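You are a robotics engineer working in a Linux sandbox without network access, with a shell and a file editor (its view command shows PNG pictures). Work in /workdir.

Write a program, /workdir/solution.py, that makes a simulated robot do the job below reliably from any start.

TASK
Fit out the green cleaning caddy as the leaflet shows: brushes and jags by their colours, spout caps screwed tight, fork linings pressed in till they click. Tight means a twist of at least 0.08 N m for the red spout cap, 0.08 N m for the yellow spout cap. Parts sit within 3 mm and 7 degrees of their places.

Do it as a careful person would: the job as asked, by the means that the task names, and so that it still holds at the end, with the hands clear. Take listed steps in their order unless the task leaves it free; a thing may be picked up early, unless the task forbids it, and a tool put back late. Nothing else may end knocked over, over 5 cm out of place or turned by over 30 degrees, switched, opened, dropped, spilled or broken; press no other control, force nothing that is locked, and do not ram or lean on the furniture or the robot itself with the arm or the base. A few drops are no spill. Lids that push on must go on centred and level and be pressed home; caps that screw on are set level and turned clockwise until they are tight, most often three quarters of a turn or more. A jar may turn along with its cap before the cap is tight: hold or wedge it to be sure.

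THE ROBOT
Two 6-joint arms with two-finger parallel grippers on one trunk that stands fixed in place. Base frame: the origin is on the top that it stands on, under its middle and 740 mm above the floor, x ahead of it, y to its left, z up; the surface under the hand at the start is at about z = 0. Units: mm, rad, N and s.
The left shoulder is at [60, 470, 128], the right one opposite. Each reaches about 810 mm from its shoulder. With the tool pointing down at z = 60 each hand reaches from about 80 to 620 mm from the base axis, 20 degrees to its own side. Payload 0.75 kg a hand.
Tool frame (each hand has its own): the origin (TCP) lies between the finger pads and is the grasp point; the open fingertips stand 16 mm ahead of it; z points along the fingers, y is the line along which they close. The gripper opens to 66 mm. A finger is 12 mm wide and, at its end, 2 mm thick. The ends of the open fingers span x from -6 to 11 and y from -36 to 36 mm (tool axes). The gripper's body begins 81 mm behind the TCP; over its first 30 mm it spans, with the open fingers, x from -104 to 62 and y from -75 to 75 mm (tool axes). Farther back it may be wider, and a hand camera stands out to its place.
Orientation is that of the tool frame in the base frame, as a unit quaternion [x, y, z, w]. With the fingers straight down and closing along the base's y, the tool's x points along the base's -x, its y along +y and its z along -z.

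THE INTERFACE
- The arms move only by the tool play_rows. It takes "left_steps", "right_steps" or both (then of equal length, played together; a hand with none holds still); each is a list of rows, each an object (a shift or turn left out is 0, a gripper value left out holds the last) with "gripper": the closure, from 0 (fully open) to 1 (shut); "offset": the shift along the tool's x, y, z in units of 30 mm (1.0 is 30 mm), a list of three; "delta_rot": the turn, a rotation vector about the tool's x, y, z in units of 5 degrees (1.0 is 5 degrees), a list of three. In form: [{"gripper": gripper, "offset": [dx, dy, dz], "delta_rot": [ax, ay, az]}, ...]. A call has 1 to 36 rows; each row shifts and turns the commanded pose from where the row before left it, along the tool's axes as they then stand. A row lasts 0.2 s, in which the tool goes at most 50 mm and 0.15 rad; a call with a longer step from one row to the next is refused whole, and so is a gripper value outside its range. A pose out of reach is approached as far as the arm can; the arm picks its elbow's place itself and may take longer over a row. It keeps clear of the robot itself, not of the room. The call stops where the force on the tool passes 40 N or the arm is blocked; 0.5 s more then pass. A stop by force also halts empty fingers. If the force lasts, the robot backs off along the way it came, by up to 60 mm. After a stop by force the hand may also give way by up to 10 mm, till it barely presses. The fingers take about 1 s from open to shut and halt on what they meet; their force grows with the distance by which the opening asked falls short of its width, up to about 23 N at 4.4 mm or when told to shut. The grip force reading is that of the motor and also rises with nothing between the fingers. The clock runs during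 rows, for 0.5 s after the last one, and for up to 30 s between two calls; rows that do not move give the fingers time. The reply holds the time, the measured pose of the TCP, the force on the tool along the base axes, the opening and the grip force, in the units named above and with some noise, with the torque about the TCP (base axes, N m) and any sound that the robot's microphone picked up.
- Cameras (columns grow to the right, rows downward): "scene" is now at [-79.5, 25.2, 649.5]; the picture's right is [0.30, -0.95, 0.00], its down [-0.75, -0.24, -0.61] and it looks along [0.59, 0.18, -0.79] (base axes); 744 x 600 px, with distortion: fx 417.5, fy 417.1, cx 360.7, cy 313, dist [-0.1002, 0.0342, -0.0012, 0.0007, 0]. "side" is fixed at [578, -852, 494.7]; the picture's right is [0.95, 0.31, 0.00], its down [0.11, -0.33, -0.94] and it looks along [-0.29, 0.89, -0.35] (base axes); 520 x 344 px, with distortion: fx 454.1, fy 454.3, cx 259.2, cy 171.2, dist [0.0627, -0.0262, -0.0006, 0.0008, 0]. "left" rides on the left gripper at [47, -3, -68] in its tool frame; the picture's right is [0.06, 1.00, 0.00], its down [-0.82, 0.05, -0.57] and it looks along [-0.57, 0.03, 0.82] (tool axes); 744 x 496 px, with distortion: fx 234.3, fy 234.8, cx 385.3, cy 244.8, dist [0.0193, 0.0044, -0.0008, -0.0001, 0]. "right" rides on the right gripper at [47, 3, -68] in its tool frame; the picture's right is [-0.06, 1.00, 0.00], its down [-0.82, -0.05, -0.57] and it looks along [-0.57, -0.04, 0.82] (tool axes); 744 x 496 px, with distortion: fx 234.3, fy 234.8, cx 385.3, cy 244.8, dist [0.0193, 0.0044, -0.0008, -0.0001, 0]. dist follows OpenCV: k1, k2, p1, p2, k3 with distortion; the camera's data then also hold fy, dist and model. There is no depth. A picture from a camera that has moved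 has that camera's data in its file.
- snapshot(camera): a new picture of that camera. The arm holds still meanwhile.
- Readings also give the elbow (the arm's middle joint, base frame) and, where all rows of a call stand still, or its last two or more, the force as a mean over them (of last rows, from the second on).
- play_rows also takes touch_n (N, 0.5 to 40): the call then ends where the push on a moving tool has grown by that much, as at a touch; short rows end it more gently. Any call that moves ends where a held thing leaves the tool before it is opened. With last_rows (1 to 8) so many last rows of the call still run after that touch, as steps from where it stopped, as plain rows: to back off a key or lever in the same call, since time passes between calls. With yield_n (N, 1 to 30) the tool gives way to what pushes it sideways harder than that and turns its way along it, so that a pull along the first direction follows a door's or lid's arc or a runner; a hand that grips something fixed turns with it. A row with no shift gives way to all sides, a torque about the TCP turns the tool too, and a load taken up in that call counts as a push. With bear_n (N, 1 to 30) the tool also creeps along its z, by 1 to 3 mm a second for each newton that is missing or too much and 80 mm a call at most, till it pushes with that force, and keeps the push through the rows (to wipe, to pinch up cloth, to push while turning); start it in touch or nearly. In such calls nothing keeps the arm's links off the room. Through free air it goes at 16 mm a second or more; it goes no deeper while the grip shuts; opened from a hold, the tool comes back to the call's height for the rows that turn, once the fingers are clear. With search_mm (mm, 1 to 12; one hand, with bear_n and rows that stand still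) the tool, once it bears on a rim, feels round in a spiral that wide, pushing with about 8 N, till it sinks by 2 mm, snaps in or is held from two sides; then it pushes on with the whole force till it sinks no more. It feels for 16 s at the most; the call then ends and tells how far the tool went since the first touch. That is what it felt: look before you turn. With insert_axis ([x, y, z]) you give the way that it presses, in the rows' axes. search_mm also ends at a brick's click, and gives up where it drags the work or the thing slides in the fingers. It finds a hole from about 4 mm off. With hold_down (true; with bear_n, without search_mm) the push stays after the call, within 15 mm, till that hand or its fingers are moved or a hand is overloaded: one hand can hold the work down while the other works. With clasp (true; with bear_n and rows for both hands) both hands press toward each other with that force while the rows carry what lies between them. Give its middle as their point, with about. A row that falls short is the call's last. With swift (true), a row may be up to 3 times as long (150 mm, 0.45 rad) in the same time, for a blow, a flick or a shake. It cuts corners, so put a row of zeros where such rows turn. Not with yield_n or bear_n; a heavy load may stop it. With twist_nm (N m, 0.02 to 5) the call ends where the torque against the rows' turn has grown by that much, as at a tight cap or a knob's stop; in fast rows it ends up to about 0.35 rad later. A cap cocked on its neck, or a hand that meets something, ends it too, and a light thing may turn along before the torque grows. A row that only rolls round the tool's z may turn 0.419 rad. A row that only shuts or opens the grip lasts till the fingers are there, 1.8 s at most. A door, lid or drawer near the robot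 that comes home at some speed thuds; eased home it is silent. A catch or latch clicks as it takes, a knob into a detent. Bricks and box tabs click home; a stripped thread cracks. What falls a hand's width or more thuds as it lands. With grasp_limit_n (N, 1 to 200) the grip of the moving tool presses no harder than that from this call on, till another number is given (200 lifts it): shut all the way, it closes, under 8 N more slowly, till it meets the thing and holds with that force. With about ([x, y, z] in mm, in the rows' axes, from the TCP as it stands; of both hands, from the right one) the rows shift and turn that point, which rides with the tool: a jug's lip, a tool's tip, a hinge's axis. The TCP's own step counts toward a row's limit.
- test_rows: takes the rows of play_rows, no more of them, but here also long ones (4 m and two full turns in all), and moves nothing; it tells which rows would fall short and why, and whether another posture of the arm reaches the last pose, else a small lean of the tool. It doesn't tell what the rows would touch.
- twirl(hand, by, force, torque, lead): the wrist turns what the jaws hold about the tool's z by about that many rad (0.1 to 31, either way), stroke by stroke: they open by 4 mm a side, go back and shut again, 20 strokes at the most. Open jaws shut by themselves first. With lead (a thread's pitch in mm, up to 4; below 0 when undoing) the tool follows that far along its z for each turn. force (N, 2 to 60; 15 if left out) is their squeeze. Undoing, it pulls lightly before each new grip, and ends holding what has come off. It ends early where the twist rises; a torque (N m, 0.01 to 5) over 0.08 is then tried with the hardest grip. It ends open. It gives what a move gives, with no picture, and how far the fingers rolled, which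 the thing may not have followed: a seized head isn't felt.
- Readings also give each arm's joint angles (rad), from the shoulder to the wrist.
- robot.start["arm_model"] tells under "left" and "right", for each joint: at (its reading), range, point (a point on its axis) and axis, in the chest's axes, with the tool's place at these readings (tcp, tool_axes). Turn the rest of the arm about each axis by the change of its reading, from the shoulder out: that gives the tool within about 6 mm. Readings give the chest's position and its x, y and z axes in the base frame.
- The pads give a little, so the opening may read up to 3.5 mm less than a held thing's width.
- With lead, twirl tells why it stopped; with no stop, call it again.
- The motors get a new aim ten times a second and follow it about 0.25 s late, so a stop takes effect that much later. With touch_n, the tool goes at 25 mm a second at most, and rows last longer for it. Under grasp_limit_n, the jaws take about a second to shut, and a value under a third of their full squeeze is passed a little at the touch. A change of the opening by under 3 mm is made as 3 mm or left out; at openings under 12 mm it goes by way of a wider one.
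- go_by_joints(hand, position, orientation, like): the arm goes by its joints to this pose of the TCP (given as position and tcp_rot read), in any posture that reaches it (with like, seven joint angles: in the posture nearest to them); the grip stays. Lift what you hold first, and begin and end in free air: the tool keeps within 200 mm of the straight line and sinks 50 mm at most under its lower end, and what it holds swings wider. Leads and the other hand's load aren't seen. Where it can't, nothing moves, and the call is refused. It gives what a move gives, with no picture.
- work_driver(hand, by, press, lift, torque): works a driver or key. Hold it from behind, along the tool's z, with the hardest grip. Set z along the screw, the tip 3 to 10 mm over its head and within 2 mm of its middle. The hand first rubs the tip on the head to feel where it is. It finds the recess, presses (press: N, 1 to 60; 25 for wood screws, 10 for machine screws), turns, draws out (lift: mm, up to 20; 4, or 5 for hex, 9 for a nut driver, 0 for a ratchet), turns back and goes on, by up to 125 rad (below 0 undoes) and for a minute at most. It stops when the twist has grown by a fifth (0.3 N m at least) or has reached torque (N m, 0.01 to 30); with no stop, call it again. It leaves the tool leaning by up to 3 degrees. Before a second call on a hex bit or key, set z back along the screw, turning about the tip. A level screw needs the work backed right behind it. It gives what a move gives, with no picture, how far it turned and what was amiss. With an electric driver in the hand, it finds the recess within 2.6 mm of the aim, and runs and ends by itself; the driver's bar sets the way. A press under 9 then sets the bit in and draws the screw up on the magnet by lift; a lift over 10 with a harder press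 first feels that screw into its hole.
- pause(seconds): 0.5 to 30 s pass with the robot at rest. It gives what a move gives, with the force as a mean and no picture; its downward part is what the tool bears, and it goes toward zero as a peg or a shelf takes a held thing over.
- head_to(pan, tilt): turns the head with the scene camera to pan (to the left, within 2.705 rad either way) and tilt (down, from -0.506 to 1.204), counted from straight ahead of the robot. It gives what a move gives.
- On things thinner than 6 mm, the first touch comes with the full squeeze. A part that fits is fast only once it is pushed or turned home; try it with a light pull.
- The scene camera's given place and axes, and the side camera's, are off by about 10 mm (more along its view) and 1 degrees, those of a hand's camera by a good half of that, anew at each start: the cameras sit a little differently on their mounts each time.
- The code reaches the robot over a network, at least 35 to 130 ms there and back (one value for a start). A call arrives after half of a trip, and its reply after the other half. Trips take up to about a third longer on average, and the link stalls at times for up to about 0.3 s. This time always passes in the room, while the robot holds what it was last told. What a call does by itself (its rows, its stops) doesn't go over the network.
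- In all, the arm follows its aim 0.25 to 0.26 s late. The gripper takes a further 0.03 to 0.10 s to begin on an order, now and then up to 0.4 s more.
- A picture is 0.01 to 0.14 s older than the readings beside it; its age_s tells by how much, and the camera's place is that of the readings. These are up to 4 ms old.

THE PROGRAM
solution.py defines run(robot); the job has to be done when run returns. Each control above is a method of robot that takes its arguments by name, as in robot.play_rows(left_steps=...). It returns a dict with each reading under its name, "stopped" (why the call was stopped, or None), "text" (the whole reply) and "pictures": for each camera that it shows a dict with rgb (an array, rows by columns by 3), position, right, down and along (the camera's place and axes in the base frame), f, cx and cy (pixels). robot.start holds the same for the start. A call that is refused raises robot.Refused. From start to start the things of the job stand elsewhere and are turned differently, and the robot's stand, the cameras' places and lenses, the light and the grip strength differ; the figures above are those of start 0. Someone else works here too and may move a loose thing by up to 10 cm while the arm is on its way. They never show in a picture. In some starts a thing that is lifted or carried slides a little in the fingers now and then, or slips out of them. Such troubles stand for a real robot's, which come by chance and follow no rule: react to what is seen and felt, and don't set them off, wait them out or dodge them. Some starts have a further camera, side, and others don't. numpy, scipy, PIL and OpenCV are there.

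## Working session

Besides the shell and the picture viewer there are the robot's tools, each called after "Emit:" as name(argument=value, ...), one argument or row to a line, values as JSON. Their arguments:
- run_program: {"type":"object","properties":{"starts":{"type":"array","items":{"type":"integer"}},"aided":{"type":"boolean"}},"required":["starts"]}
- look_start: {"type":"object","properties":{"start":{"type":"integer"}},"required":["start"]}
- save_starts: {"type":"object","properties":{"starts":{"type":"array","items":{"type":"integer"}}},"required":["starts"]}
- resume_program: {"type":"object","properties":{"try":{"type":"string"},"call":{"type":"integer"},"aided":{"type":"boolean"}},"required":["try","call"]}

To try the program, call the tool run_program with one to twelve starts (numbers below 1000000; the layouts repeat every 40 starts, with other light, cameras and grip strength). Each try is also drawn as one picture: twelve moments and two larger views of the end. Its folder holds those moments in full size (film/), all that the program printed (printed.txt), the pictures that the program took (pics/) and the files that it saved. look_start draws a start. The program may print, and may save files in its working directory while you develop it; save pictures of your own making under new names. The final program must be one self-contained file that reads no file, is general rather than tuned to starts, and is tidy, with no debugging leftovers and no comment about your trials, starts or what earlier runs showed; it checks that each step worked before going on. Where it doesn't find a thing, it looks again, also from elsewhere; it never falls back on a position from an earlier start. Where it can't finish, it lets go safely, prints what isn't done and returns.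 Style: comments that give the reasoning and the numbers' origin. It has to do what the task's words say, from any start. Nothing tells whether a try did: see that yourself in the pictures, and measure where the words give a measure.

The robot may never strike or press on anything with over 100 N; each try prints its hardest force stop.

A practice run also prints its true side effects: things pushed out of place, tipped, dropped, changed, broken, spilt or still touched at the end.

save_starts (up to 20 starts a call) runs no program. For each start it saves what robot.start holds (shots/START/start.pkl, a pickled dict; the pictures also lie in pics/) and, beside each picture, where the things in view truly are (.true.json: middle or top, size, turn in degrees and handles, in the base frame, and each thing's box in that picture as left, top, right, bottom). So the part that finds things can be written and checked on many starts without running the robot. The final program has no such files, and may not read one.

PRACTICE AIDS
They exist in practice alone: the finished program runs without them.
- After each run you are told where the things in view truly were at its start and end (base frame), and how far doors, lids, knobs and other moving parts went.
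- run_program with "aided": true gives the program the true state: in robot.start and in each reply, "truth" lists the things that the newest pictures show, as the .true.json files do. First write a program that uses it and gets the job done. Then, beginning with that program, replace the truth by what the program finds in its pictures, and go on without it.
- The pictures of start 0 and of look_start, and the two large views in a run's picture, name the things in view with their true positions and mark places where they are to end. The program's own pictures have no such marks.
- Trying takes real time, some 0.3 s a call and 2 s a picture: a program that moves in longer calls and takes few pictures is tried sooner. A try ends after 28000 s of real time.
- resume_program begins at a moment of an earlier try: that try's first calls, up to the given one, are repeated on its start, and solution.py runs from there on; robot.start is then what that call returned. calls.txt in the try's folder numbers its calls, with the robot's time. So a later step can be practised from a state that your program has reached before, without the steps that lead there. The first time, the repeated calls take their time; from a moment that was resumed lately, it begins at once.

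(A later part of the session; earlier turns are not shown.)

```bash
cd /workdir && cat src/20_kinematics.py src/30_pictures.py
```

```text
# ======================================================================================
# The arms' kinematics. Joint angles are those of the right arm; the left one reads its
# waist and its two rolls with the opposite sign. Lengths are those of robot.start["arm_model"].
# ======================================================================================

HANDS = ("left", "right")
SHOULDER = {"left": np.array([60.0, 470.0, 128.0]), "right": np.array([60.0, -470.0, 128.0])}
JOINT_SIGNS = {"left": np.array([-1, 1, 1, -1, 1, -1]), "right": np.ones(6)}
# Toward the middle, a waist is held back at 1.34 rad, where the arm would meet the trunk.
JOINT_RANGE = {hand: np.array([waist, (-1.815, 1.222), (0.035, 3.107), (-3.054, 3.054), (-1.833, 2.199), (-3.054, 3.054)])
               for hand, waist in (("left", (-1.34, 2.0)), ("right", (-2.0, 1.34)))}
UPPER_ARM, FOREARM, HAND = np.array([59.55, 0.0, 300.0]), 300.0, 199.8
DOWN = rot_y(np.pi)  # the tool's orientation with the fingers straight down


def spins(axis, angles):
    """Rotation matrices about a coordinate axis (1 for y, 2 for z) for an array of angles."""
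    R = np.zeros(np.shape(angles) + (3, 3))
    i, j = (axis + 1) % 3, (axis + 2) % 3
    R[..., axis, axis] = 1
    R[..., i, i] = R[..., j, j] = np.cos(angles)
    R[..., j, i] = np.sin(angles)
    R[..., i, j] = -R[..., j, i]
    return R


def chain(hand, q):
    """Elbow, wrist and the tool's pose for joint angles q (any number of them at once)."""
    q = np.moveaxis(np.asarray(q, float), -1, 0)
    R = spins(2, q[0]) @ spins(1, q[1])
    elbow = SHOULDER[hand] + R @ UPPER_ARM
    R = R @ spins(1, q[2])
    wrist = elbow + FOREARM * R[..., 2]
    tool = np.zeros(q.shape[1:] + (4, 4))
    tool[..., :3, :3] = R @ spins(2, q[3]) @ spins(1, q[4]) @ spins(2, q[5])
    tool[..., :3, 3] = wrist + HAND * tool[..., :3, 2]
    tool[..., 3, 3] = 1
    return elbow, wrist, tool


def forward(hand, q):
    return chain(hand, q)[2]


def inverse(hand, tool):
    """Joint angles for tool poses, elbow up and wrist bent as at the start; NaN out of reach."""
    wrist = tool[..., :3, 3] - HAND * tool[..., :3, 2] - SHOULDER[hand]
    out, up = np.hypot(wrist[..., 0], wrist[..., 1]), wrist[..., 2]
    upper, kink = np.linalg.norm(UPPER_ARM), np.arctan2(UPPER_ARM[0], UPPER_ARM[2])
    with np.errstate(invalid="ignore"):
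        bend = np.arccos((out ** 2 + up ** 2 - upper ** 2 - FOREARM ** 2) / (2 * upper * FOREARM))
    waist = np.arctan2(wrist[..., 1], wrist[..., 0])
    shoulder = np.arctan2(out, up) - np.arctan2(FOREARM * np.sin(bend), upper + FOREARM * np.cos(bend)) - kink
    M = np.swapaxes(spins(2, waist) @ spins(1, shoulder + bend + kink), -1, -2) @ tool[..., :3, :3]
    return np.stack([waist, shoulder, bend + kink, np.arctan2(M[..., 1, 2], M[..., 0, 2]),
                     np.arccos(np.clip(M[..., 2, 2], -1, 1)), np.arctan2(M[..., 2, 1], -M[..., 2, 0])], -1)


def in_range(hand, q, margin):
    with np.errstate(invalid="ignore"):
        return ((q > JOINT_RANGE[hand][:, 0] + margin) & (q < JOINT_RANGE[hand][:, 1] - margin)).all(-1)


def jacobian(hand, q):
    """Shift and turn of the tool per rad of each joint."""
    tools = forward(hand, q + np.vstack([np.zeros(6), np.eye(6) * 1e-5]))
    return np.array([difference(T, tools[0]) for T in tools[1:]]).T / 1e-5


def lead(q, heading):
    """How far the motors' aim must lie ahead for the joints to come to rest at q.

    The shoulder and elbow sag with the lever of the weight beyond them, and every joint stops
    short by its friction when it comes from one side (heading, -1 to 1). The numbers are fitted
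    to the readings after free moves; what is left scatters by 2 to 3 mrad.
    """
    elbow, wrist, tool = chain("left", np.r_[0.0, q[1:]])
    weight = 0.25 * elbow[0] + 0.5 * wrist[0] + 0.25 * tool[0, 3]
    on_shoulder, on_elbow = (weight - SHOULDER["left"][0]) / 1000, (weight - elbow[0]) / 1000
    sag = np.array([0, 35 * on_shoulder, 25 * on_elbow, 0, 0, 0])
    friction = np.array([2.5, 2 + 28 * abs(on_shoulder), 7, 2.7, 3.3, 2.5])
    return (friction * heading - sag) / 1000
# ======================================================================================
# Pictures, and fitting a solid's edges to them
# ======================================================================================

# Each surface's colour against that of the mat: log(red / green), log(green / blue) and
# log(brightness), as the mean and the scatter measured under many lights. "pale" is the mat,
# white plastic, paper and steel alike.
PALETTE = {
    "pale": ((0, 0, -0.1), (0.04, 0.05, 0.5)), "wood": ((0.16, 0.22, -0.2), (0.03, 0.05, 0.3)),
    "green": ((-0.24, 0.09, -0.65), (0.07, 0.05, 0.35)), "black": ((0.04, 0, -1.25), (0.07, 0.08, 0.25)),
    "red": ((0.78, 0.04, -0.5), (0.16, 0.1, 0.35)), "yellow": ((0.14, 0.85, -0.15), (0.06, 0.25, 0.35)),
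    "blue": ((-0.28, -0.52, -0.4), (0.15, 0.16, 0.35)), "orange": ((0.57, 0.34, -0.6), (0.07, 0.07, 0.3)),
    "brown": ((0.39, 0.26, -0.7), (0.08, 0.1, 0.3)), "brass": ((0.19, 0.56, -0.45), (0.05, 0.15, 0.3)),
    "copper": ((0.31, 0.2, -0.7), (0.06, 0.08, 0.3)), "walnut": ((0.25, 0.22, -0.8), (0.04, 0.06, 0.2)),
}
COLOURS = list(PALETTE)


def in_sight(eye, points, obstacles, margin):
    """Which points can be seen from the eye past some (solid, pose) pairs."""
    shown, rays = np.ones(len(points), bool), unit(points - eye)
    for solid, pose in obstacles:
        to_centre = apply(pose, solid.centre) - eye
        close = shown & (to_centre @ to_centre - (rays @ to_centre) ** 2 < (solid.radius + abs(margin)) ** 2)
        if close.any():
            back = inv(pose)
            shown[close] = ~solid.hides(apply(back, eye), apply(back, points[close]), margin)
    return shown


class View:
    """An undistorted picture with its camera's pose (x right, y down, z along the view)."""

    def __init__(self, picture):
        rgb = np.asarray(picture["rgb"])[..., :3]
        self.f, self.centre = float(picture["f"]), np.array([picture["cx"], picture["cy"]], float)
        lens = np.array([[self.f, 0, self.centre[0]], [0, picture.get("fy", self.f), self.centre[1]], [0, 0, 1]])
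        ideal = np.array([[self.f, 0, self.centre[0]], [0, self.f, self.centre[1]], [0, 0, 1]])
        self.size = np.array(rgb.shape[1::-1])
        xs, ys = cv2.initUndistortRectifyMap(lens, np.asarray(picture.get("dist", np.zeros(5)), float), None,
                                             ideal, tuple(self.size), cv2.CV_32FC1)
        self.rgb = cv2.remap(rgb, xs, ys, cv2.INTER_CUBIC, borderMode=cv2.BORDER_REPLICATE)
        self.valid = (np.minimum(xs, ys) > 3) & (xs < self.size[0] - 4) & (ys < self.size[1] - 4)
        axes = np.array([picture["right"], picture["down"], picture["along"]], float).T
        self.camera = shift(*picture["position"])
        self.camera[:3, :3] = Rotation.from_matrix(axes).as_matrix()
        self.blockers = []  # (solid, pose in the camera's frame) of what rides with the camera

    def pixels(self, local):
        """Pixels of points given in the camera's frame."""
        return self.centre + self.f * local[..., :2] / np.maximum(local[..., 2:], 1.0)

    def project(self, points):
        return self.pixels(apply(inv(self.camera), points))

    def rays(self, uv):
        uv = np.asarray(uv, float)
        local = np.concatenate([(uv - self.centre) / self.f, np.ones(uv.shape[:-1] + (1,))], -1)
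        return unit(local @ self.camera[:3, :3].T)

    def on_level(self, uv, z):
        """Where the rays through these pixels meet the level z."""
        rays = self.rays(uv)
        return self.camera[:3, 3] + rays * (z - self.camera[2, 3]) / np.minimum(rays[..., 2:], -1e-3)

    def shows(self, points, others=(), margin=1.0):
        """Which points lie in the picture with nothing known in front of them."""
        local = apply(inv(self.camera), points)
        u, v = self.indices(self.pixels(local))
        shown = (local[:, 2] > 15) & self.valid[v, u]
        blockers = [(solid, self.camera @ pose) for solid, pose in self.blockers] + list(others)
        shown[shown] = in_sight(self.camera[:3, 3], points[shown], blockers, margin)
        return shown

    def sample(self, uv, image=None):
        """The picture's values at a two-dimensional array of pixels."""
        uv = uv.astype(np.float32)
        return cv2.remap(self.rgb if image is None else image, uv[..., 0], uv[..., 1], cv2.INTER_LINEAR,
                         borderMode=cv2.BORDER_REPLICATE).astype(np.float32)

    def balance(self, white):
        """Given the mat's colour in this picture, rates how well each pixel suits each colour."""
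        levels = np.arange(4, 256, 8.0)
        ratios = np.stack(np.meshgrid(levels, levels, levels, indexing="ij"), -1).reshape(-1, 3) / white
        logs = np.log(np.c_[ratios, ratios.mean(1)] + 0.12)  # the 0.12 tames the grain of dark pixels
        features = np.c_[logs[:, 0] - logs[:, 1], logs[:, 1] - logs[:, 2], logs[:, 3]]
        likely = np.array([(1 + (((features - mean) / scatter) ** 2).sum(1) / 8) ** -5.5 / np.prod(scatter)
                           for mean, scatter in PALETTE.values()])
        self.suits = np.sqrt(likely / likely.max(0)).astype(np.float32)
        self.codes = ((cv2.GaussianBlur(self.rgb, (0, 0), 0.7) >> 3) @ (1024, 32, 1)).astype(np.uint16)

    def in_colour(self, uv, colours):
        """How well the pixels at samples (the last axis) suit the samples' colours, from 0 to 1."""
        u, v = self.indices(uv)
        return self.suits[colours, self.codes[v, u]]

    def indices(self, uv):
        return (np.clip(uv[..., k] + 0.5, 0, self.size[k] - 1).astype(int) for k in (0, 1))

    def edge_distance(self):
        """For each of 8 directions, every pixel's distance to the nearest edge running that way."""
        smooth = cv2.GaussianBlur(self.rgb.astype(np.float32), (0, 0), 0.8)
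        dx, dy = (cv2.Sobel(smooth, cv2.CV_32F, *d, scale=0.25) for d in ((1, 0), (0, 1)))
        xx, yy, xy = (dx * dx).sum(2), (dy * dy).sum(2), (dx * dy).sum(2)
        normal = 0.5 * np.arctan2(2 * xy, xx - yy)
        contrast = 1000 * np.sqrt(xx + yy) / (smooth.mean(2) + 40)
        thin = cv2.Canny(*((contrast * f(normal)).astype(np.int16) for f in (np.cos, np.sin)), 50, 80, L2gradient=True)
        thin = (thin > 0) & self.valid
        index = normal * 8 / np.pi
        maps = [cv2.distanceTransform((~(thin & (np.abs((index - k + 4) % 8 - 4) < 1))).view(np.uint8), cv2.DIST_L2, 3)
                for k in range(8)]
        return np.minimum(np.array(maps) * 8, 255).astype(np.uint8)  # in eighths of a pixel

    def on_edges(self, uv, across, blur):
        """How well samples (the last axis) lie on edges of their own direction, from 0 to 1."""
        index = np.round(np.arctan2(across[:, 1], across[:, 0]) * 8 / np.pi).astype(int) % 8
        u, v = self.indices(uv)
        return np.exp(-0.5 * (np.arange(256) / 8 / blur) ** 2).astype(np.float32)[self.edge_distance[index, v, u]]


class Outline:
    """The edge samples of a solid that a view should show, and the edges found across them."""

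    def __init__(self, view, solid, pose, others=(), limit=400):
        self.view = view
        shown = solid.seen_from(apply(inv(pose), view.camera[:3, 3]))
        shown = shown[view.shows(apply(pose, solid.edges.points[shown]), others)]
        ends = [view.project(apply(pose, solid.edges.points[shown] + s * solid.edges.spans[shown])) for s in (-0.5, 0.5)]
        # Samples are thinned to an even pitch in the picture, 3 px at the closest.
        run = np.cumsum(np.minimum(np.linalg.norm(ends[1] - ends[0], axis=1), 8.0))
        pitch = max(3.0, run[-1] / limit) if len(run) else 1.0
        keep = np.diff(np.floor(run / pitch), prepend=0) > 0
        self.points = solid.edges.points[shown[keep]]
        self.uv = (ends[0] + ends[1])[keep] / 2
        self.along = unit((ends[1] - ends[0])[keep])
        self.across = self.along[:, ::-1] * (1, -1)

    def scan(self, reach):
        """Contrast across each sample, pixel by pixel out to reach, relative to the brightness."""
        self.offsets = np.arange(-reach, reach + 1.0)
        line = self.uv[:, None] + self.across[:, None] * np.arange(-reach - 1, reach + 2.0)[:, None]
        colours = np.mean([self.view.sample(line + s * self.along[:, None]) for s in (-1.5, -0.5, 0.5, 1.5)], 0)
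        self.slope = np.linalg.norm(colours[:, 2:] - colours[:, :-2], axis=2)
        self.contrast = self.slope / (colours[:, 1:-1].mean(2) + 40)

    def peaks(self):
        """The edges along each scan: their offsets to a fraction of a pixel, and their weights."""
        left, middle, right = self.slope[:, :-2], self.slope[:, 1:-1], self.slope[:, 2:]
        is_peak = (middle > left) & (middle >= right)
        fraction = (right - left) / np.maximum(2 * (2 * middle - left - right), 1e-6)
        return self.offsets[1:-1] + np.where(is_peak, fraction, 0), is_peak * edge_weight(self.contrast[:, 1:-1])

    def best_shift(self, reach):
        """The shift in the picture that puts most samples on an edge."""
        self.scan(int(reach * 1.42) + 1)
        grid = np.array(list(itertools.product(range(-reach, reach + 1), repeat=2)))
        columns = np.round(grid @ self.across.T - self.offsets[0]).astype(int)
        support = edge_weight(self.contrast)[np.arange(len(self.uv)), columns].mean(1)
        return grid[np.argmax(support * (1 - 0.1 * (grid ** 2).sum(1) / reach ** 2))]

    def misses(self, pose):
        """How far each sample lies across its scan when the solid has this pose."""
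        return ((self.view.project(apply(pose, self.points)) - self.uv) * self.across).sum(1)


class Patches:
    """Points of a solid's surface that a view should show, with their colours and weights."""

    def __init__(self, view, solid, pose, others=(), stride=1):
        points, normals, colours = (values[::stride] for values in solid.skin)
        eye = apply(inv(pose), view.camera[:3, 3])
        facing = (unit(eye - points) * normals).sum(1)
        shown = np.flatnonzero(facing > 0.2)
        shown = shown[~solid.hides(eye, points[shown], -0.3)]
        clear = view.shows(apply(pose, points[shown]), others)
        self.share = clear.mean() if len(clear) else 0.0  # of what it turns toward the camera
        shown = shown[clear]
        self.uv, self.colours = view.project(apply(pose, points[shown])), colours[shown]
        # A small patch of its own colour, a collar or a stripe, says more than its area.
        self.weights = facing[shown] / np.sqrt(np.bincount(self.colours, facing[shown])[self.colours])
        self.weights /= max(self.weights.sum(), 1e-9)
        self.support = view.in_colour(self.uv, self.colours) @ self.weights


def edge_weight(contrast):
    """Grain reaches a contrast of about 0.04; from 0.3 on an edge is beyond doubt."""
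    return np.sqrt(np.clip((contrast - 0.04) / 0.26, 0, 1))


class Fit:
    """The pose place(x) of a solid that best explains the edges in some views.

    `spread` is the expected size of each parameter, and `search` is how many pixels the first
    guess may be off. The first view counts as exact; each other one may be off by a pixel or two.
    """

    EDGE_NOISE = 0.5  # px; more than the scatter of one sample, since neighbours err together
    VIEW_SLACK = 1.2  # px

    def __init__(self, views, solid, place, spread, others=(), search=0, reaches=(6, 4, 3), limit=400):
        self.place, self.free = place, len(spread)
        self.spread = np.r_[spread, [self.VIEW_SLACK] * 2 * (len(views) - 1)]
        self.x = np.zeros(len(self.spread))
        self.information = np.zeros((len(self.x), len(self.x)))
        for reach in ([0] if search else []) + list(reaches):
            outlines = [Outline(view, solid, self.pose, others, limit) for view in views]
            self.outlines = {k: outline for k, outline in enumerate(outlines) if len(outline.uv) >= 6}
            if not self.outlines:
                self.support, self.count = 0.0, 0
                break
            if reach == 0:
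                wanted = np.concatenate([o.across @ o.best_shift(search) for o in self.outlines.values()])
                self._solve(wanted[:, None], np.ones((len(wanted), 1)), [np.inf] * 2, 0.05)
                continue
            for outline in self.outlines.values():
                outline.scan(reach + 1)
            offsets, weights = map(np.vstack, zip(*(outline.peaks() for outline in self.outlines.values())))
            self._solve(offsets, weights, np.geomspace(reach * 0.7, max(0.6, reach * 0.2), 4), 1.0)

    @property
    def pose(self):
        return self.place(self.x[:self.free])

    def _misses(self, x):
        pose, slips = self.place(x[:self.free]), np.r_[0, 0, x[self.free:]].reshape(-1, 2)
        return np.concatenate([outline.misses(pose) + outline.across @ slips[k] for k, outline in self.outlines.items()])

    def _solve(self, offsets, weights, scales, trust):
        """Gauss-Newton steps; each sample follows the likeliest edge within a shrinking scale."""
        now = self._misses(self.x)
        slopes = np.array([(self._misses(self.x + d) - now) / d.sum() for d in np.diag(self.spread * 0.01)]).T
        rows, prior = np.arange(len(now)), np.diag(self.spread ** -2.0)
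        for scale in scales:
            likely = weights * np.exp(-0.5 * ((offsets - now[:, None]) / scale) ** 2)
            choice = likely.argmax(1)
            weight = likely[rows, choice] * trust / self.EDGE_NOISE ** 2
            self.information = slopes.T @ (slopes * weight[:, None])
            pull = slopes.T @ (weight * (offsets[rows, choice] - now)) - prior @ self.x
            change = np.linalg.solve(self.information + prior, pull)
            self.x, now = self.x + change, now + slopes @ change
        self.hits = (weights * (np.abs(offsets - now[:, None]) < 1.0)).max(1)
        self.support, self.count = self.hits.mean(), len(now)


def fit_freely(views, solid, pose, spread, others=(), about=(0, 0, 0), **options):
    """Fits shifts along and turns about the base axes; the turns go round the solid's point `about`."""
    pivot, back = pose @ shift(*about), inv(shift(*about))
    return Fit(views, solid, lambda x: nudged(pivot, x) @ back, spread, others, **options)
```

```bash
cd /workdir && cat src/40_hand.py src/45_models.py src/47_kinds.py
```

```text
# ======================================================================================
# The gripper's shape, measured in the hand cameras' pictures (tool frame)
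# ======================================================================================

FULL_OPENING = 66.0


class Setback(Exception):
    """A step did not come off; the job looks again and has another go at it."""


def finger_lines(width):
    """Stretches of the fingers' outline as their own camera sees it, y counted out from the pad."""
    stretches = [((14.56, 15.5, -15), (8.38, 1.8, 16), -0.45, 0.93), ((8.04, 0, 16.08), (-1.56, 0, 16.19), 0.15, 0.85),
                 ((-1.56, 0, 16.19), (-21.69, 5.56, -40), 0.05, 1.1), ((-8.89, 19.85, -30), (-0.15, 9.75, -5), -0.2, 0.2),
                 ((3.11, 1.87, -5), (10.19, 6.34, -43.7), 0.65, 0.93)]
    marks = []
    for side in (1, -1):
        for a, b, *ends in stretches:
            points = np.add(a, np.outer(ends[::side], np.subtract(b, a))) + (0, width / 2, 0)
            marks.append(Mark(points * (1, side, 1), (0.57, 0, -0.82)))
    return Solid([box((0, 1), (0, 1), (-300, -299))], marks, spacing=1.0)


@functools.lru_cache(maxsize=None)
def fingers(width):
    """Both fingers, a little generous, for what they hide in a picture."""
    blade = [(9, 0, 17), (-2, 0, 17), (9, 2.5, 17), (-2, 2.5, 17), (22, 25, -45), (26, 5, -45), (-24, 5, -45), (-22, 25, -45)]
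    root = list(itertools.product((-26, 30), (5, 32), (-40, -66)))
    return Solid([Piece(np.add(corners, (0, width / 2, 0)) * (1, side, 1))
                  for corners in (blade, root) for side in (1, -1)], spacing=50)


@functools.lru_cache(maxsize=None)
def gripper(width):
    """The whole hand up to the wrist. Its body is given 3 mm more than it has, its fingers none."""
    blade = [(8.5, 0, 16), (-2, 0, 16), (8.5, 2.3, 16), (-2, 2.3, 16), (23, 27, -45), (29, 6, -45), (-24, 6, -45), (-21, 27, -45)]
    root = list(itertools.product((-24, 29), (6, 28), (-45, -70)))
    jaws = [Piece(np.add(corners, (0, width / 2, 0)) * (1, side, 1)) for corners in (blade, root) for side in (1, -1)]
    rail, motor = box((-24, 28), (-78, 78), (-67, -103)), box((-60, 25), (-23, 23), (-82, -165))
    cameras = [box((25, 66), (-10, 10), (-66, -95)), box((-115, -57), (-28, 28), (-89, -141))]
    return Solid(jaws + [rail, motor, box((-40, 40), (-40, 40), (-150, -240))] + cameras)
# ======================================================================================
# The shapes of the job, fitted to close pictures from the hand cameras. A part's origin is
# the middle of its foot and its z points up when it is in its place.
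# ======================================================================================

MAT = 12.0  # the mat's top over the table
DECK = 42.0  # the caddy's deck over the table
END_TOP = 62.1  # the top of the caddy's two end blocks
POCKET_FLOOR = 30.0


def caddy_shape():
    """The caddy in its own frame: origin on the table under its middle, y along it, label at -x."""
    pieces = [box((-72, 72), (-150, 150), (MAT, DECK), "green"), lathe([(2.6, DECK), (2.6, 62.8)], "pale", (42, 45), 12)]
    marks = [rectangle((-32, 75), (57.2, 106.2), DECK), rectangle((-30, -102), (35.2, 35.2), DECK),
             rectangle((38, -40), (45.2, 45.2), DECK), ring(25.6, DECK, (-36, -28), 48), ring(4.4, DECK, (42, 105), 16)]
    for side in (1, -1):
        pieces.append(box((-74.6, 74.6), (145.3 * side, 178.5 * side), (MAT, END_TOP), "green", bevel=2.35))
        pieces.append(box((70.7 * side, 74.7 * side), (-150, 150), (MAT, 48.6), "green"))
        marks.append(rectangle((0, 162 * side), (70.8, 16.8), END_TOP))
    return Solid(pieces, [Mark(points, EZ) for points in marks], rounded=True)


def block_shape():
    bands = (("blue", -52.5, -17.5), ("yellow", -17.5, 17.5), ("red", 17.5, 52.5))
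    marks = [Mark(ring(2.75, 40, (x, y), 12), EZ, "black") for x in (-15, 15) for y in (-35, 0, 35)]
    for y in (-17.5, 17.5):
        marks += [Mark([(-28, y, z), (28, y, z)], EZ * (z - 20)) for z in (0, 40)]
        marks += [Mark([(x, y, 0), (x, y, 40)], EX * x) for x in (-28, 28)]
    return Solid([box((-28, 28), ys, (0, 40), colour) for colour, *ys in bands], marks)


def tin_shape():
    return Solid([lathe([(25, 0), (25, 22)], "pale", sides=36), lathe([(25.1, 22), (25.1, 30)], "blue", sides=36)],
                 [Mark(ring(19.5, 30, sides=36), EZ, "pale")] +
                 [Mark(ring(25.1, 22, sides=36)[[k - 1, k]], rot_z((k - 0.5) * np.pi / 18)[:3, 0]) for k in range(36)])


def guide_shape():
    return Solid([lathe([(8.8, 0), (9.4, 4), (9.8, 10), (8.2, 18), (4.3, 30)], "brass")],
                 [Mark(ring(3.1, 30, sides=16), EZ, "black"), Mark(ring(3.1, 0, sides=16), -EZ, "black")])


def bottle_shape(colour, half, shoulder, top, label_half, bands):
    """A square bottle with the same bands (colour, from, to) on all four sides."""
    marks = [Mark(ring(7.8, top), EZ)]
    for quarter in range(4):
        R = rot_z(quarter * np.pi / 2)
        for band, low, high in bands:
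            corners = [(half, -label_half, low), (half, label_half, low), (half, label_half, high), (half, -label_half, high)]
            marks.append(Mark(apply(R, corners), R[:3, 0], band))
    return Solid([box((-half, half), (-half, half), (0, shoulder), colour, bevel=3.2),
                  lathe([(9.7, shoulder - 1), (9.7, top)], colour)], marks, rounded=True)


def cap_shape(colour):
    return Solid([lathe([(13.35, 0), (13.35, 17.6)], colour), lathe([(6.4, 17.6), (3.85, 22.9)], colour, sides=16),
                  lathe([(3.85, 22.9), (1.85, 40)], colour, sides=12)], [Mark(ring(11, 0), -EZ)])


def rod_shape(colour, neck, neck_top, head, head_top, tip, metal):
    """A jag or a brush: a stem, a coloured collar, a neck and a head."""
    return Solid([lathe([(2.4, 0), (2.4, 14)], "brass", sides=12), lathe([(4.7, 14), (4.7, 26)], colour, sides=16),
                  lathe([(neck, 26), (neck, neck_top)], "brass", sides=8),
                  lathe([(head, neck_top), (head, head_top), (0.5, tip)], metal, sides=16)], spacing=1.5)


def handle_shape():
    body = [(7.6, 19), (10, 40), (11.6, 60), (11.9, 80), (11.6, 98), (8, 110)]
    return Solid([lathe([(4, 0), (4, 19)], "pale", sides=12), lathe(body, "walnut")])


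def fork_shape():
    def plate(*corners):
        return prism([(side * x, z) for x, z in corners for side in (1, -1)], (-8, 8), "black")
    horns = [box((25.9 * side, 42 * side), (-8, 8), (107.7, 140), "black") for side in (1, -1)]
    return Solid([plate((35, 0), (35, 45.5), (26.9, 70)), plate((26.9, 70), (42, 100), (42, 107.7))] + horns)


def lining_shape():
    pieces = []
    for side in (1, -1):
        half = [(0, 8.6), (25.1 * side, 8.6), (25.1 * side, 43.2), (19.1 * side, 43.2), (0, 19.1)]
        pieces += [prism(half, (-12.5, 12.5), "orange"), box((-25.1, 25.1), (9 * side, 12.5 * side), (0, 8.6), "orange")]
    return Solid(pieces)


def leaflet_shape(ys):
    return Solid([prism([(198, 0), (204, 0), (367, 266), (361, 266)], ys)])


CADDY = caddy_shape()
# What stands fast round the caddy, in the caddy's frame: what things may rest on, and the rest.
TABLE = Solid([box((-420, 440), (-1300, 435), (-60, 0))])
MAT_SHAPE = Solid([box((-114.4, 193), (-426, 431), (0, MAT))])
HOLDERS = [Solid([box((133, 155), (-157, 163), (0, 32))]), Solid([box((86, 112), (-405, -379), (0, 38))]),
           Solid([box((89.5, 178.5), (y - 16, y + 16), (0, 38)) for y in (238, 308)])]
LEAFLETS = [leaflet_shape((-212, 218)), leaflet_shape((-1100, -620))]
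OTHER_KIT = Solid([box((-120, 200), (-1200, -440), (0, MAT)), box((-110, 190), (-1200, -475), (MAT, 110))])
WALLS = Solid([box((-700, 600), (455, 600), (-50, 900)), box((495, 600), (-1300, 600), (-50, 900))])
UNSEEN = Solid([box((-330, 440), (-470, 435), (0, 100)), box((85, 185), (220, 325), (0, 160)), box((80, 118), (-410, -374), (0, 130))])
# The robot's own head post and the feet of its arms, in the base frame, with the berth that it gives them.
ROBOT_PARTS = [Solid([lathe([(55, 0), (55, 100)], sides=12),
                      Piece(np.vstack([ring(28, 100, sides=12), ring(28, 700, (-90, 0), 12)]))])]
ROBOT_PARTS += [Solid([lathe([(108, 0), (108, 22)], at=shoulder[:2], sides=12), lathe([(88, 22), (78, 180)], at=shoulder[:2], sides=12)])
                for shoulder in SHOULDER.values()]
# ======================================================================================
# The kinds of part: how they can lie, how they can be held, and where each one belongs
# ======================================================================================

ROUND = 24  # a round part counts as having this many equal turns
UPRIGHT, ON_SIDE, UPSIDE_DOWN, FLAT = np.eye(4), rot_y(90 * DEG), rot_y(180 * DEG), rot_x(90 * DEG)

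# The pads meet a part at `point`, closing along `axis`. `pad` is the spot of the pads that
# lies there, in the tool's frame; they carry best at their middle, 6 mm from their ends.
Pinch = collections.namedtuple("Pinch", "point axis width cost pad", defaults=(0.0, (3, 0, 10)))


class Kind:
    """`rests` are the ways it may be found, and `parks` those in which it is safe to put it down.

    `key` is the colour that gives it away; `sunk` is how deep it stands in its holder, if any.
    """

    def __init__(self, name, solid, symmetry, key, parks, rests, pinches, sunk=0.0, spare=22.0):
        self.name, self.solid, self.key, self.sunk, self.spare = name, solid, key, sunk, spare
        self.parks, self.rests, self.pinches = parks, parks + rests, pinches
        self.turns = np.array([rot_z(2 * np.pi * k / symmetry) for k in range(symmetry)])

    def yawed(self, rest):
        """The rest at every 15 degrees of yaw that makes a difference."""
        count = ROUND // len(self.turns) if abs(rest[2, 2]) > 0.99 else ROUND
        return [rot_z(2 * np.pi * k / ROUND) @ rest for k in range(count)]

    def laid(self, orientation, xy, level):
        """The pose with this orientation that has its middle over xy and rests on a level."""
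        middle = apply(orientation, self.solid.centre)
        foot = apply(orientation, self.solid.corners)[:, 2].min() + (self.sunk if orientation[2, 2] > 0.9 else 0)
        return shift(xy[0] - middle[0], xy[1] - middle[1], level - foot) @ orientation

    def key_area(self):
        """The key colour's area in a picture: on average a body shows a quarter of its surface."""
        colours = self.solid.skin[2]
        return (colours == COLOURS.index(self.key)).sum() / 600 * sum(piece.hull.area for piece in self.solid.pieces) / 4

    def key_heights(self):
        """How high over its support the key colour may show; heights close together count as one."""
        points, _, colours = self.solid.skin
        keyed = points[colours == COLOURS.index(self.key)] if self.key in COLOURS else points
        heights = sorted(np.percentile(apply(self.laid(rest, (0, 0), 0), keyed)[:, 2], 65) for rest in self.rests)
        return heights[:1] + heights[-1:] if heights[-1] - heights[0] > 20 else [np.mean(heights)]

    def grasps(self):
        """Pinches from every 15 degrees round the closing line that leave the hand clear of the part."""
        grasps = []
        for pinch in self.pinches:
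            across = turn(swing(EY, pinch.axis)) @ DOWN
            flips = (0, np.pi) if len(self.turns) == 1 or pinch.axis[2] else (0,)  # else a turn of the part does it
            tools = np.array([shift(*pinch.point) @ across @ rot_y(lean) @ rot_z(flip) @ inv(shift(*pinch.pad))
                              for lean in np.arange(24) * 15 * DEG for flip in flips])
            clear = gripper(pinch.width + 4).gaps(tools, [(self.solid, np.eye(4))], 5) > 0.7
            grasps += [Grasp(tool, pinch) for tool in tools[clear]]
        return grasps


Grasp = collections.namedtuple("Grasp", "tool pinch")  # the tool's pose in the part's frame


def bottle_kind(name, key, colour, half, shoulder, top, label_half, bands):
    pinches = [Pinch((0, 0, shoulder * 0.5), EY, 2 * half), Pinch((0, 0, shoulder * 0.75), EY, 2 * half, 0.2),
               Pinch((0, 0, 12), EY, 2 * half, 2.0), Pinch((0, 0, shoulder - 8), EY, 2 * half, 1.5)]
    pinches += [Pinch((0, 0, top - 6), rot_z(angle * DEG)[:3, 1], 19.4, 3.0) for angle in (0, 30, 60)]
    return Kind(name, bottle_shape(colour, half, shoulder, top, label_half, bands), 4, key, [UPRIGHT, ON_SIDE], [], pinches)


def cap_kind(colour):
    # The second pinch has the cap on the tool's own axis, so that a roll of the wrist screws it.
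    pinches = [Pinch((0, 0, 9), EY, 26.7), Pinch((0, 0, 10), EY, 26.7, 0.1, (0, 0, 10))]
    return Kind(colour + " cap", cap_shape(colour), ROUND, colour, [UPRIGHT, ON_SIDE], [rot_y(117 * DEG)], pinches)


def rod_kind(colour, name, head, solid):
    pinches = [Pinch((0, 0, 22.5), EY, 9.4, 0.0, (3, 0, 13)), Pinch((0, 0, 45), EY, 2 * head, 2.0, (3, 0, 13))]
    return Kind(f"{colour} {name}", solid, ROUND, colour, [rot_y(88 * DEG)], [UPRIGHT], pinches, sunk=14, spare=14)


BLOCK = Kind("tip block", block_shape(), 1, "yellow", [UPRIGHT, FLAT, inv(FLAT)], [ON_SIDE, inv(ON_SIDE), UPSIDE_DOWN],
             [Pinch((0, 0, 26), EX, 56), Pinch((0, 0, 20), EX, 56, 0.3), Pinch((0, 0, 20), EZ, 40, 0.3),
              Pinch((0, 26, 26), EX, 56, 4.0), Pinch((0, -26, 26), EX, 56, 4.0)])
GUIDE = Kind("brass guide", guide_shape(), ROUND, "brass", [UPRIGHT, rot_y(102 * DEG)], [rot_y(87 * DEG)],
             [Pinch((0, 0, 11), EY, 19.6), Pinch((0, 0, 14), EY, 19.6, 2.0, (3, 0, 14))])
TIN = Kind("patch tin", tin_shape(), ROUND, "blue", [UPRIGHT, ON_SIDE], [UPSIDE_DOWN],
           [Pinch((0, 0, 23), EY, 50.2), Pinch((0, 0, 15), EY, 50, 0.2)])
JAGS = {colour: rod_kind(colour, "jag", head, rod_shape(colour, 2, 36.4, head, 53, 57, "brass"))
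        for colour, head in (("red", 2.5), ("yellow", 3.2), ("blue", 4.4))}
BRUSHES = {colour: rod_kind(colour, "brush", head, rod_shape(colour, 0.9, 32, head, 73.5, 75, "copper"))
           for colour, head in (("red", 2.7), ("yellow", 3.5), ("blue", 4.3))}
SOLVENT = bottle_kind("solvent bottle", "brown", "brown", 22, 72.8, 86, 17, (("pale", 30.8, 49.9), ("red", 49.9, 56)))
OIL = bottle_kind("oil bottle", "print", "pale", 17, 66.3, 80, 13, (("yellow", 46.8, 51.5),))
RED_CAP, YELLOW_CAP = cap_kind("red"), cap_kind("yellow")
HANDLE = Kind("rod handle", handle_shape(), ROUND, "walnut", [ON_SIDE], [UPRIGHT],
              [Pinch((0, 0, 58), EY, 23), Pinch((0, 0, 75), EY, 23.6, 0.4)], sunk=22)
FORK = Kind("fork", fork_shape(), 2, "black", [FLAT], [UPRIGHT],
            [Pinch((0, 0, z), EY, 16, (z - 62) / 40) for z in (62, 76, 90)] + [Pinch((0, 0, 70), EX, 54, 1.0)], sunk=23)
LINING = Kind("fork lining", lining_shape(), 2, "orange", [UPRIGHT, FLAT], [ON_SIDE, UPSIDE_DOWN],
              [Pinch((0, 0, 14), EY, 25), Pinch((0, 0, 21), EX, 50.2), Pinch((0, 0, 32), EX, 50.2, 0.6)])

# A place is a pose in its host's frame. The host is the caddy (None) or the part in an earlier
# place, and `depth` is how far the part travels in it.
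Place = collections.namedtuple("Place", "name kind host pose depth fix", defaults=(None,))


def leaflet():
    """The places in the leaflet's order."""
    pocket = DECK - POCKET_FLOOR
    yield Place("tip block", BLOCK, None, shift(-32, 75, POCKET_FLOOR), pocket)
    yield Place("brass guide", GUIDE, None, shift(42, 45, DECK), 20.8)
    yield Place("patch tin", TIN, None, shift(-36, -28, POCKET_FLOOR), pocket)
    for row, kinds in ((-15, JAGS), (15, BRUSHES)):
        for y, colour in ((35, "red"), (0, "yellow"), (-35, "blue")):
            yield Place(kinds[colour].name, kinds[colour], "tip block", shift(row, y, 26), 14)
    yield Place("solvent bottle", SOLVENT, None, shift(38, -40, POCKET_FLOOR), pocket)
    yield Place("oil bottle", OIL, None, shift(-30, -102, POCKET_FLOOR), pocket)
    yield Place("red cap", RED_CAP, "solvent bottle", shift(0, 0, 76), 10, "screw")
    yield Place("yellow cap", YELLOW_CAP, "oil bottle", shift(0, 0, 70), 10, "screw")
    yield Place("rod handle", HANDLE, None, shift(42, 105, DECK - 19), 19)
    for name, y in (("left fork", 162), ("right fork", -162)):
        yield Place(name, FORK, None, shift(0, y, 22), END_TOP - 22)
    for side in ("left", "right"):
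        yield Place(side + " lining", LINING, side + " fork", shift(0, 0, 107.7 - 8.6), 140 - 107.7 + 8.6, "click")
```

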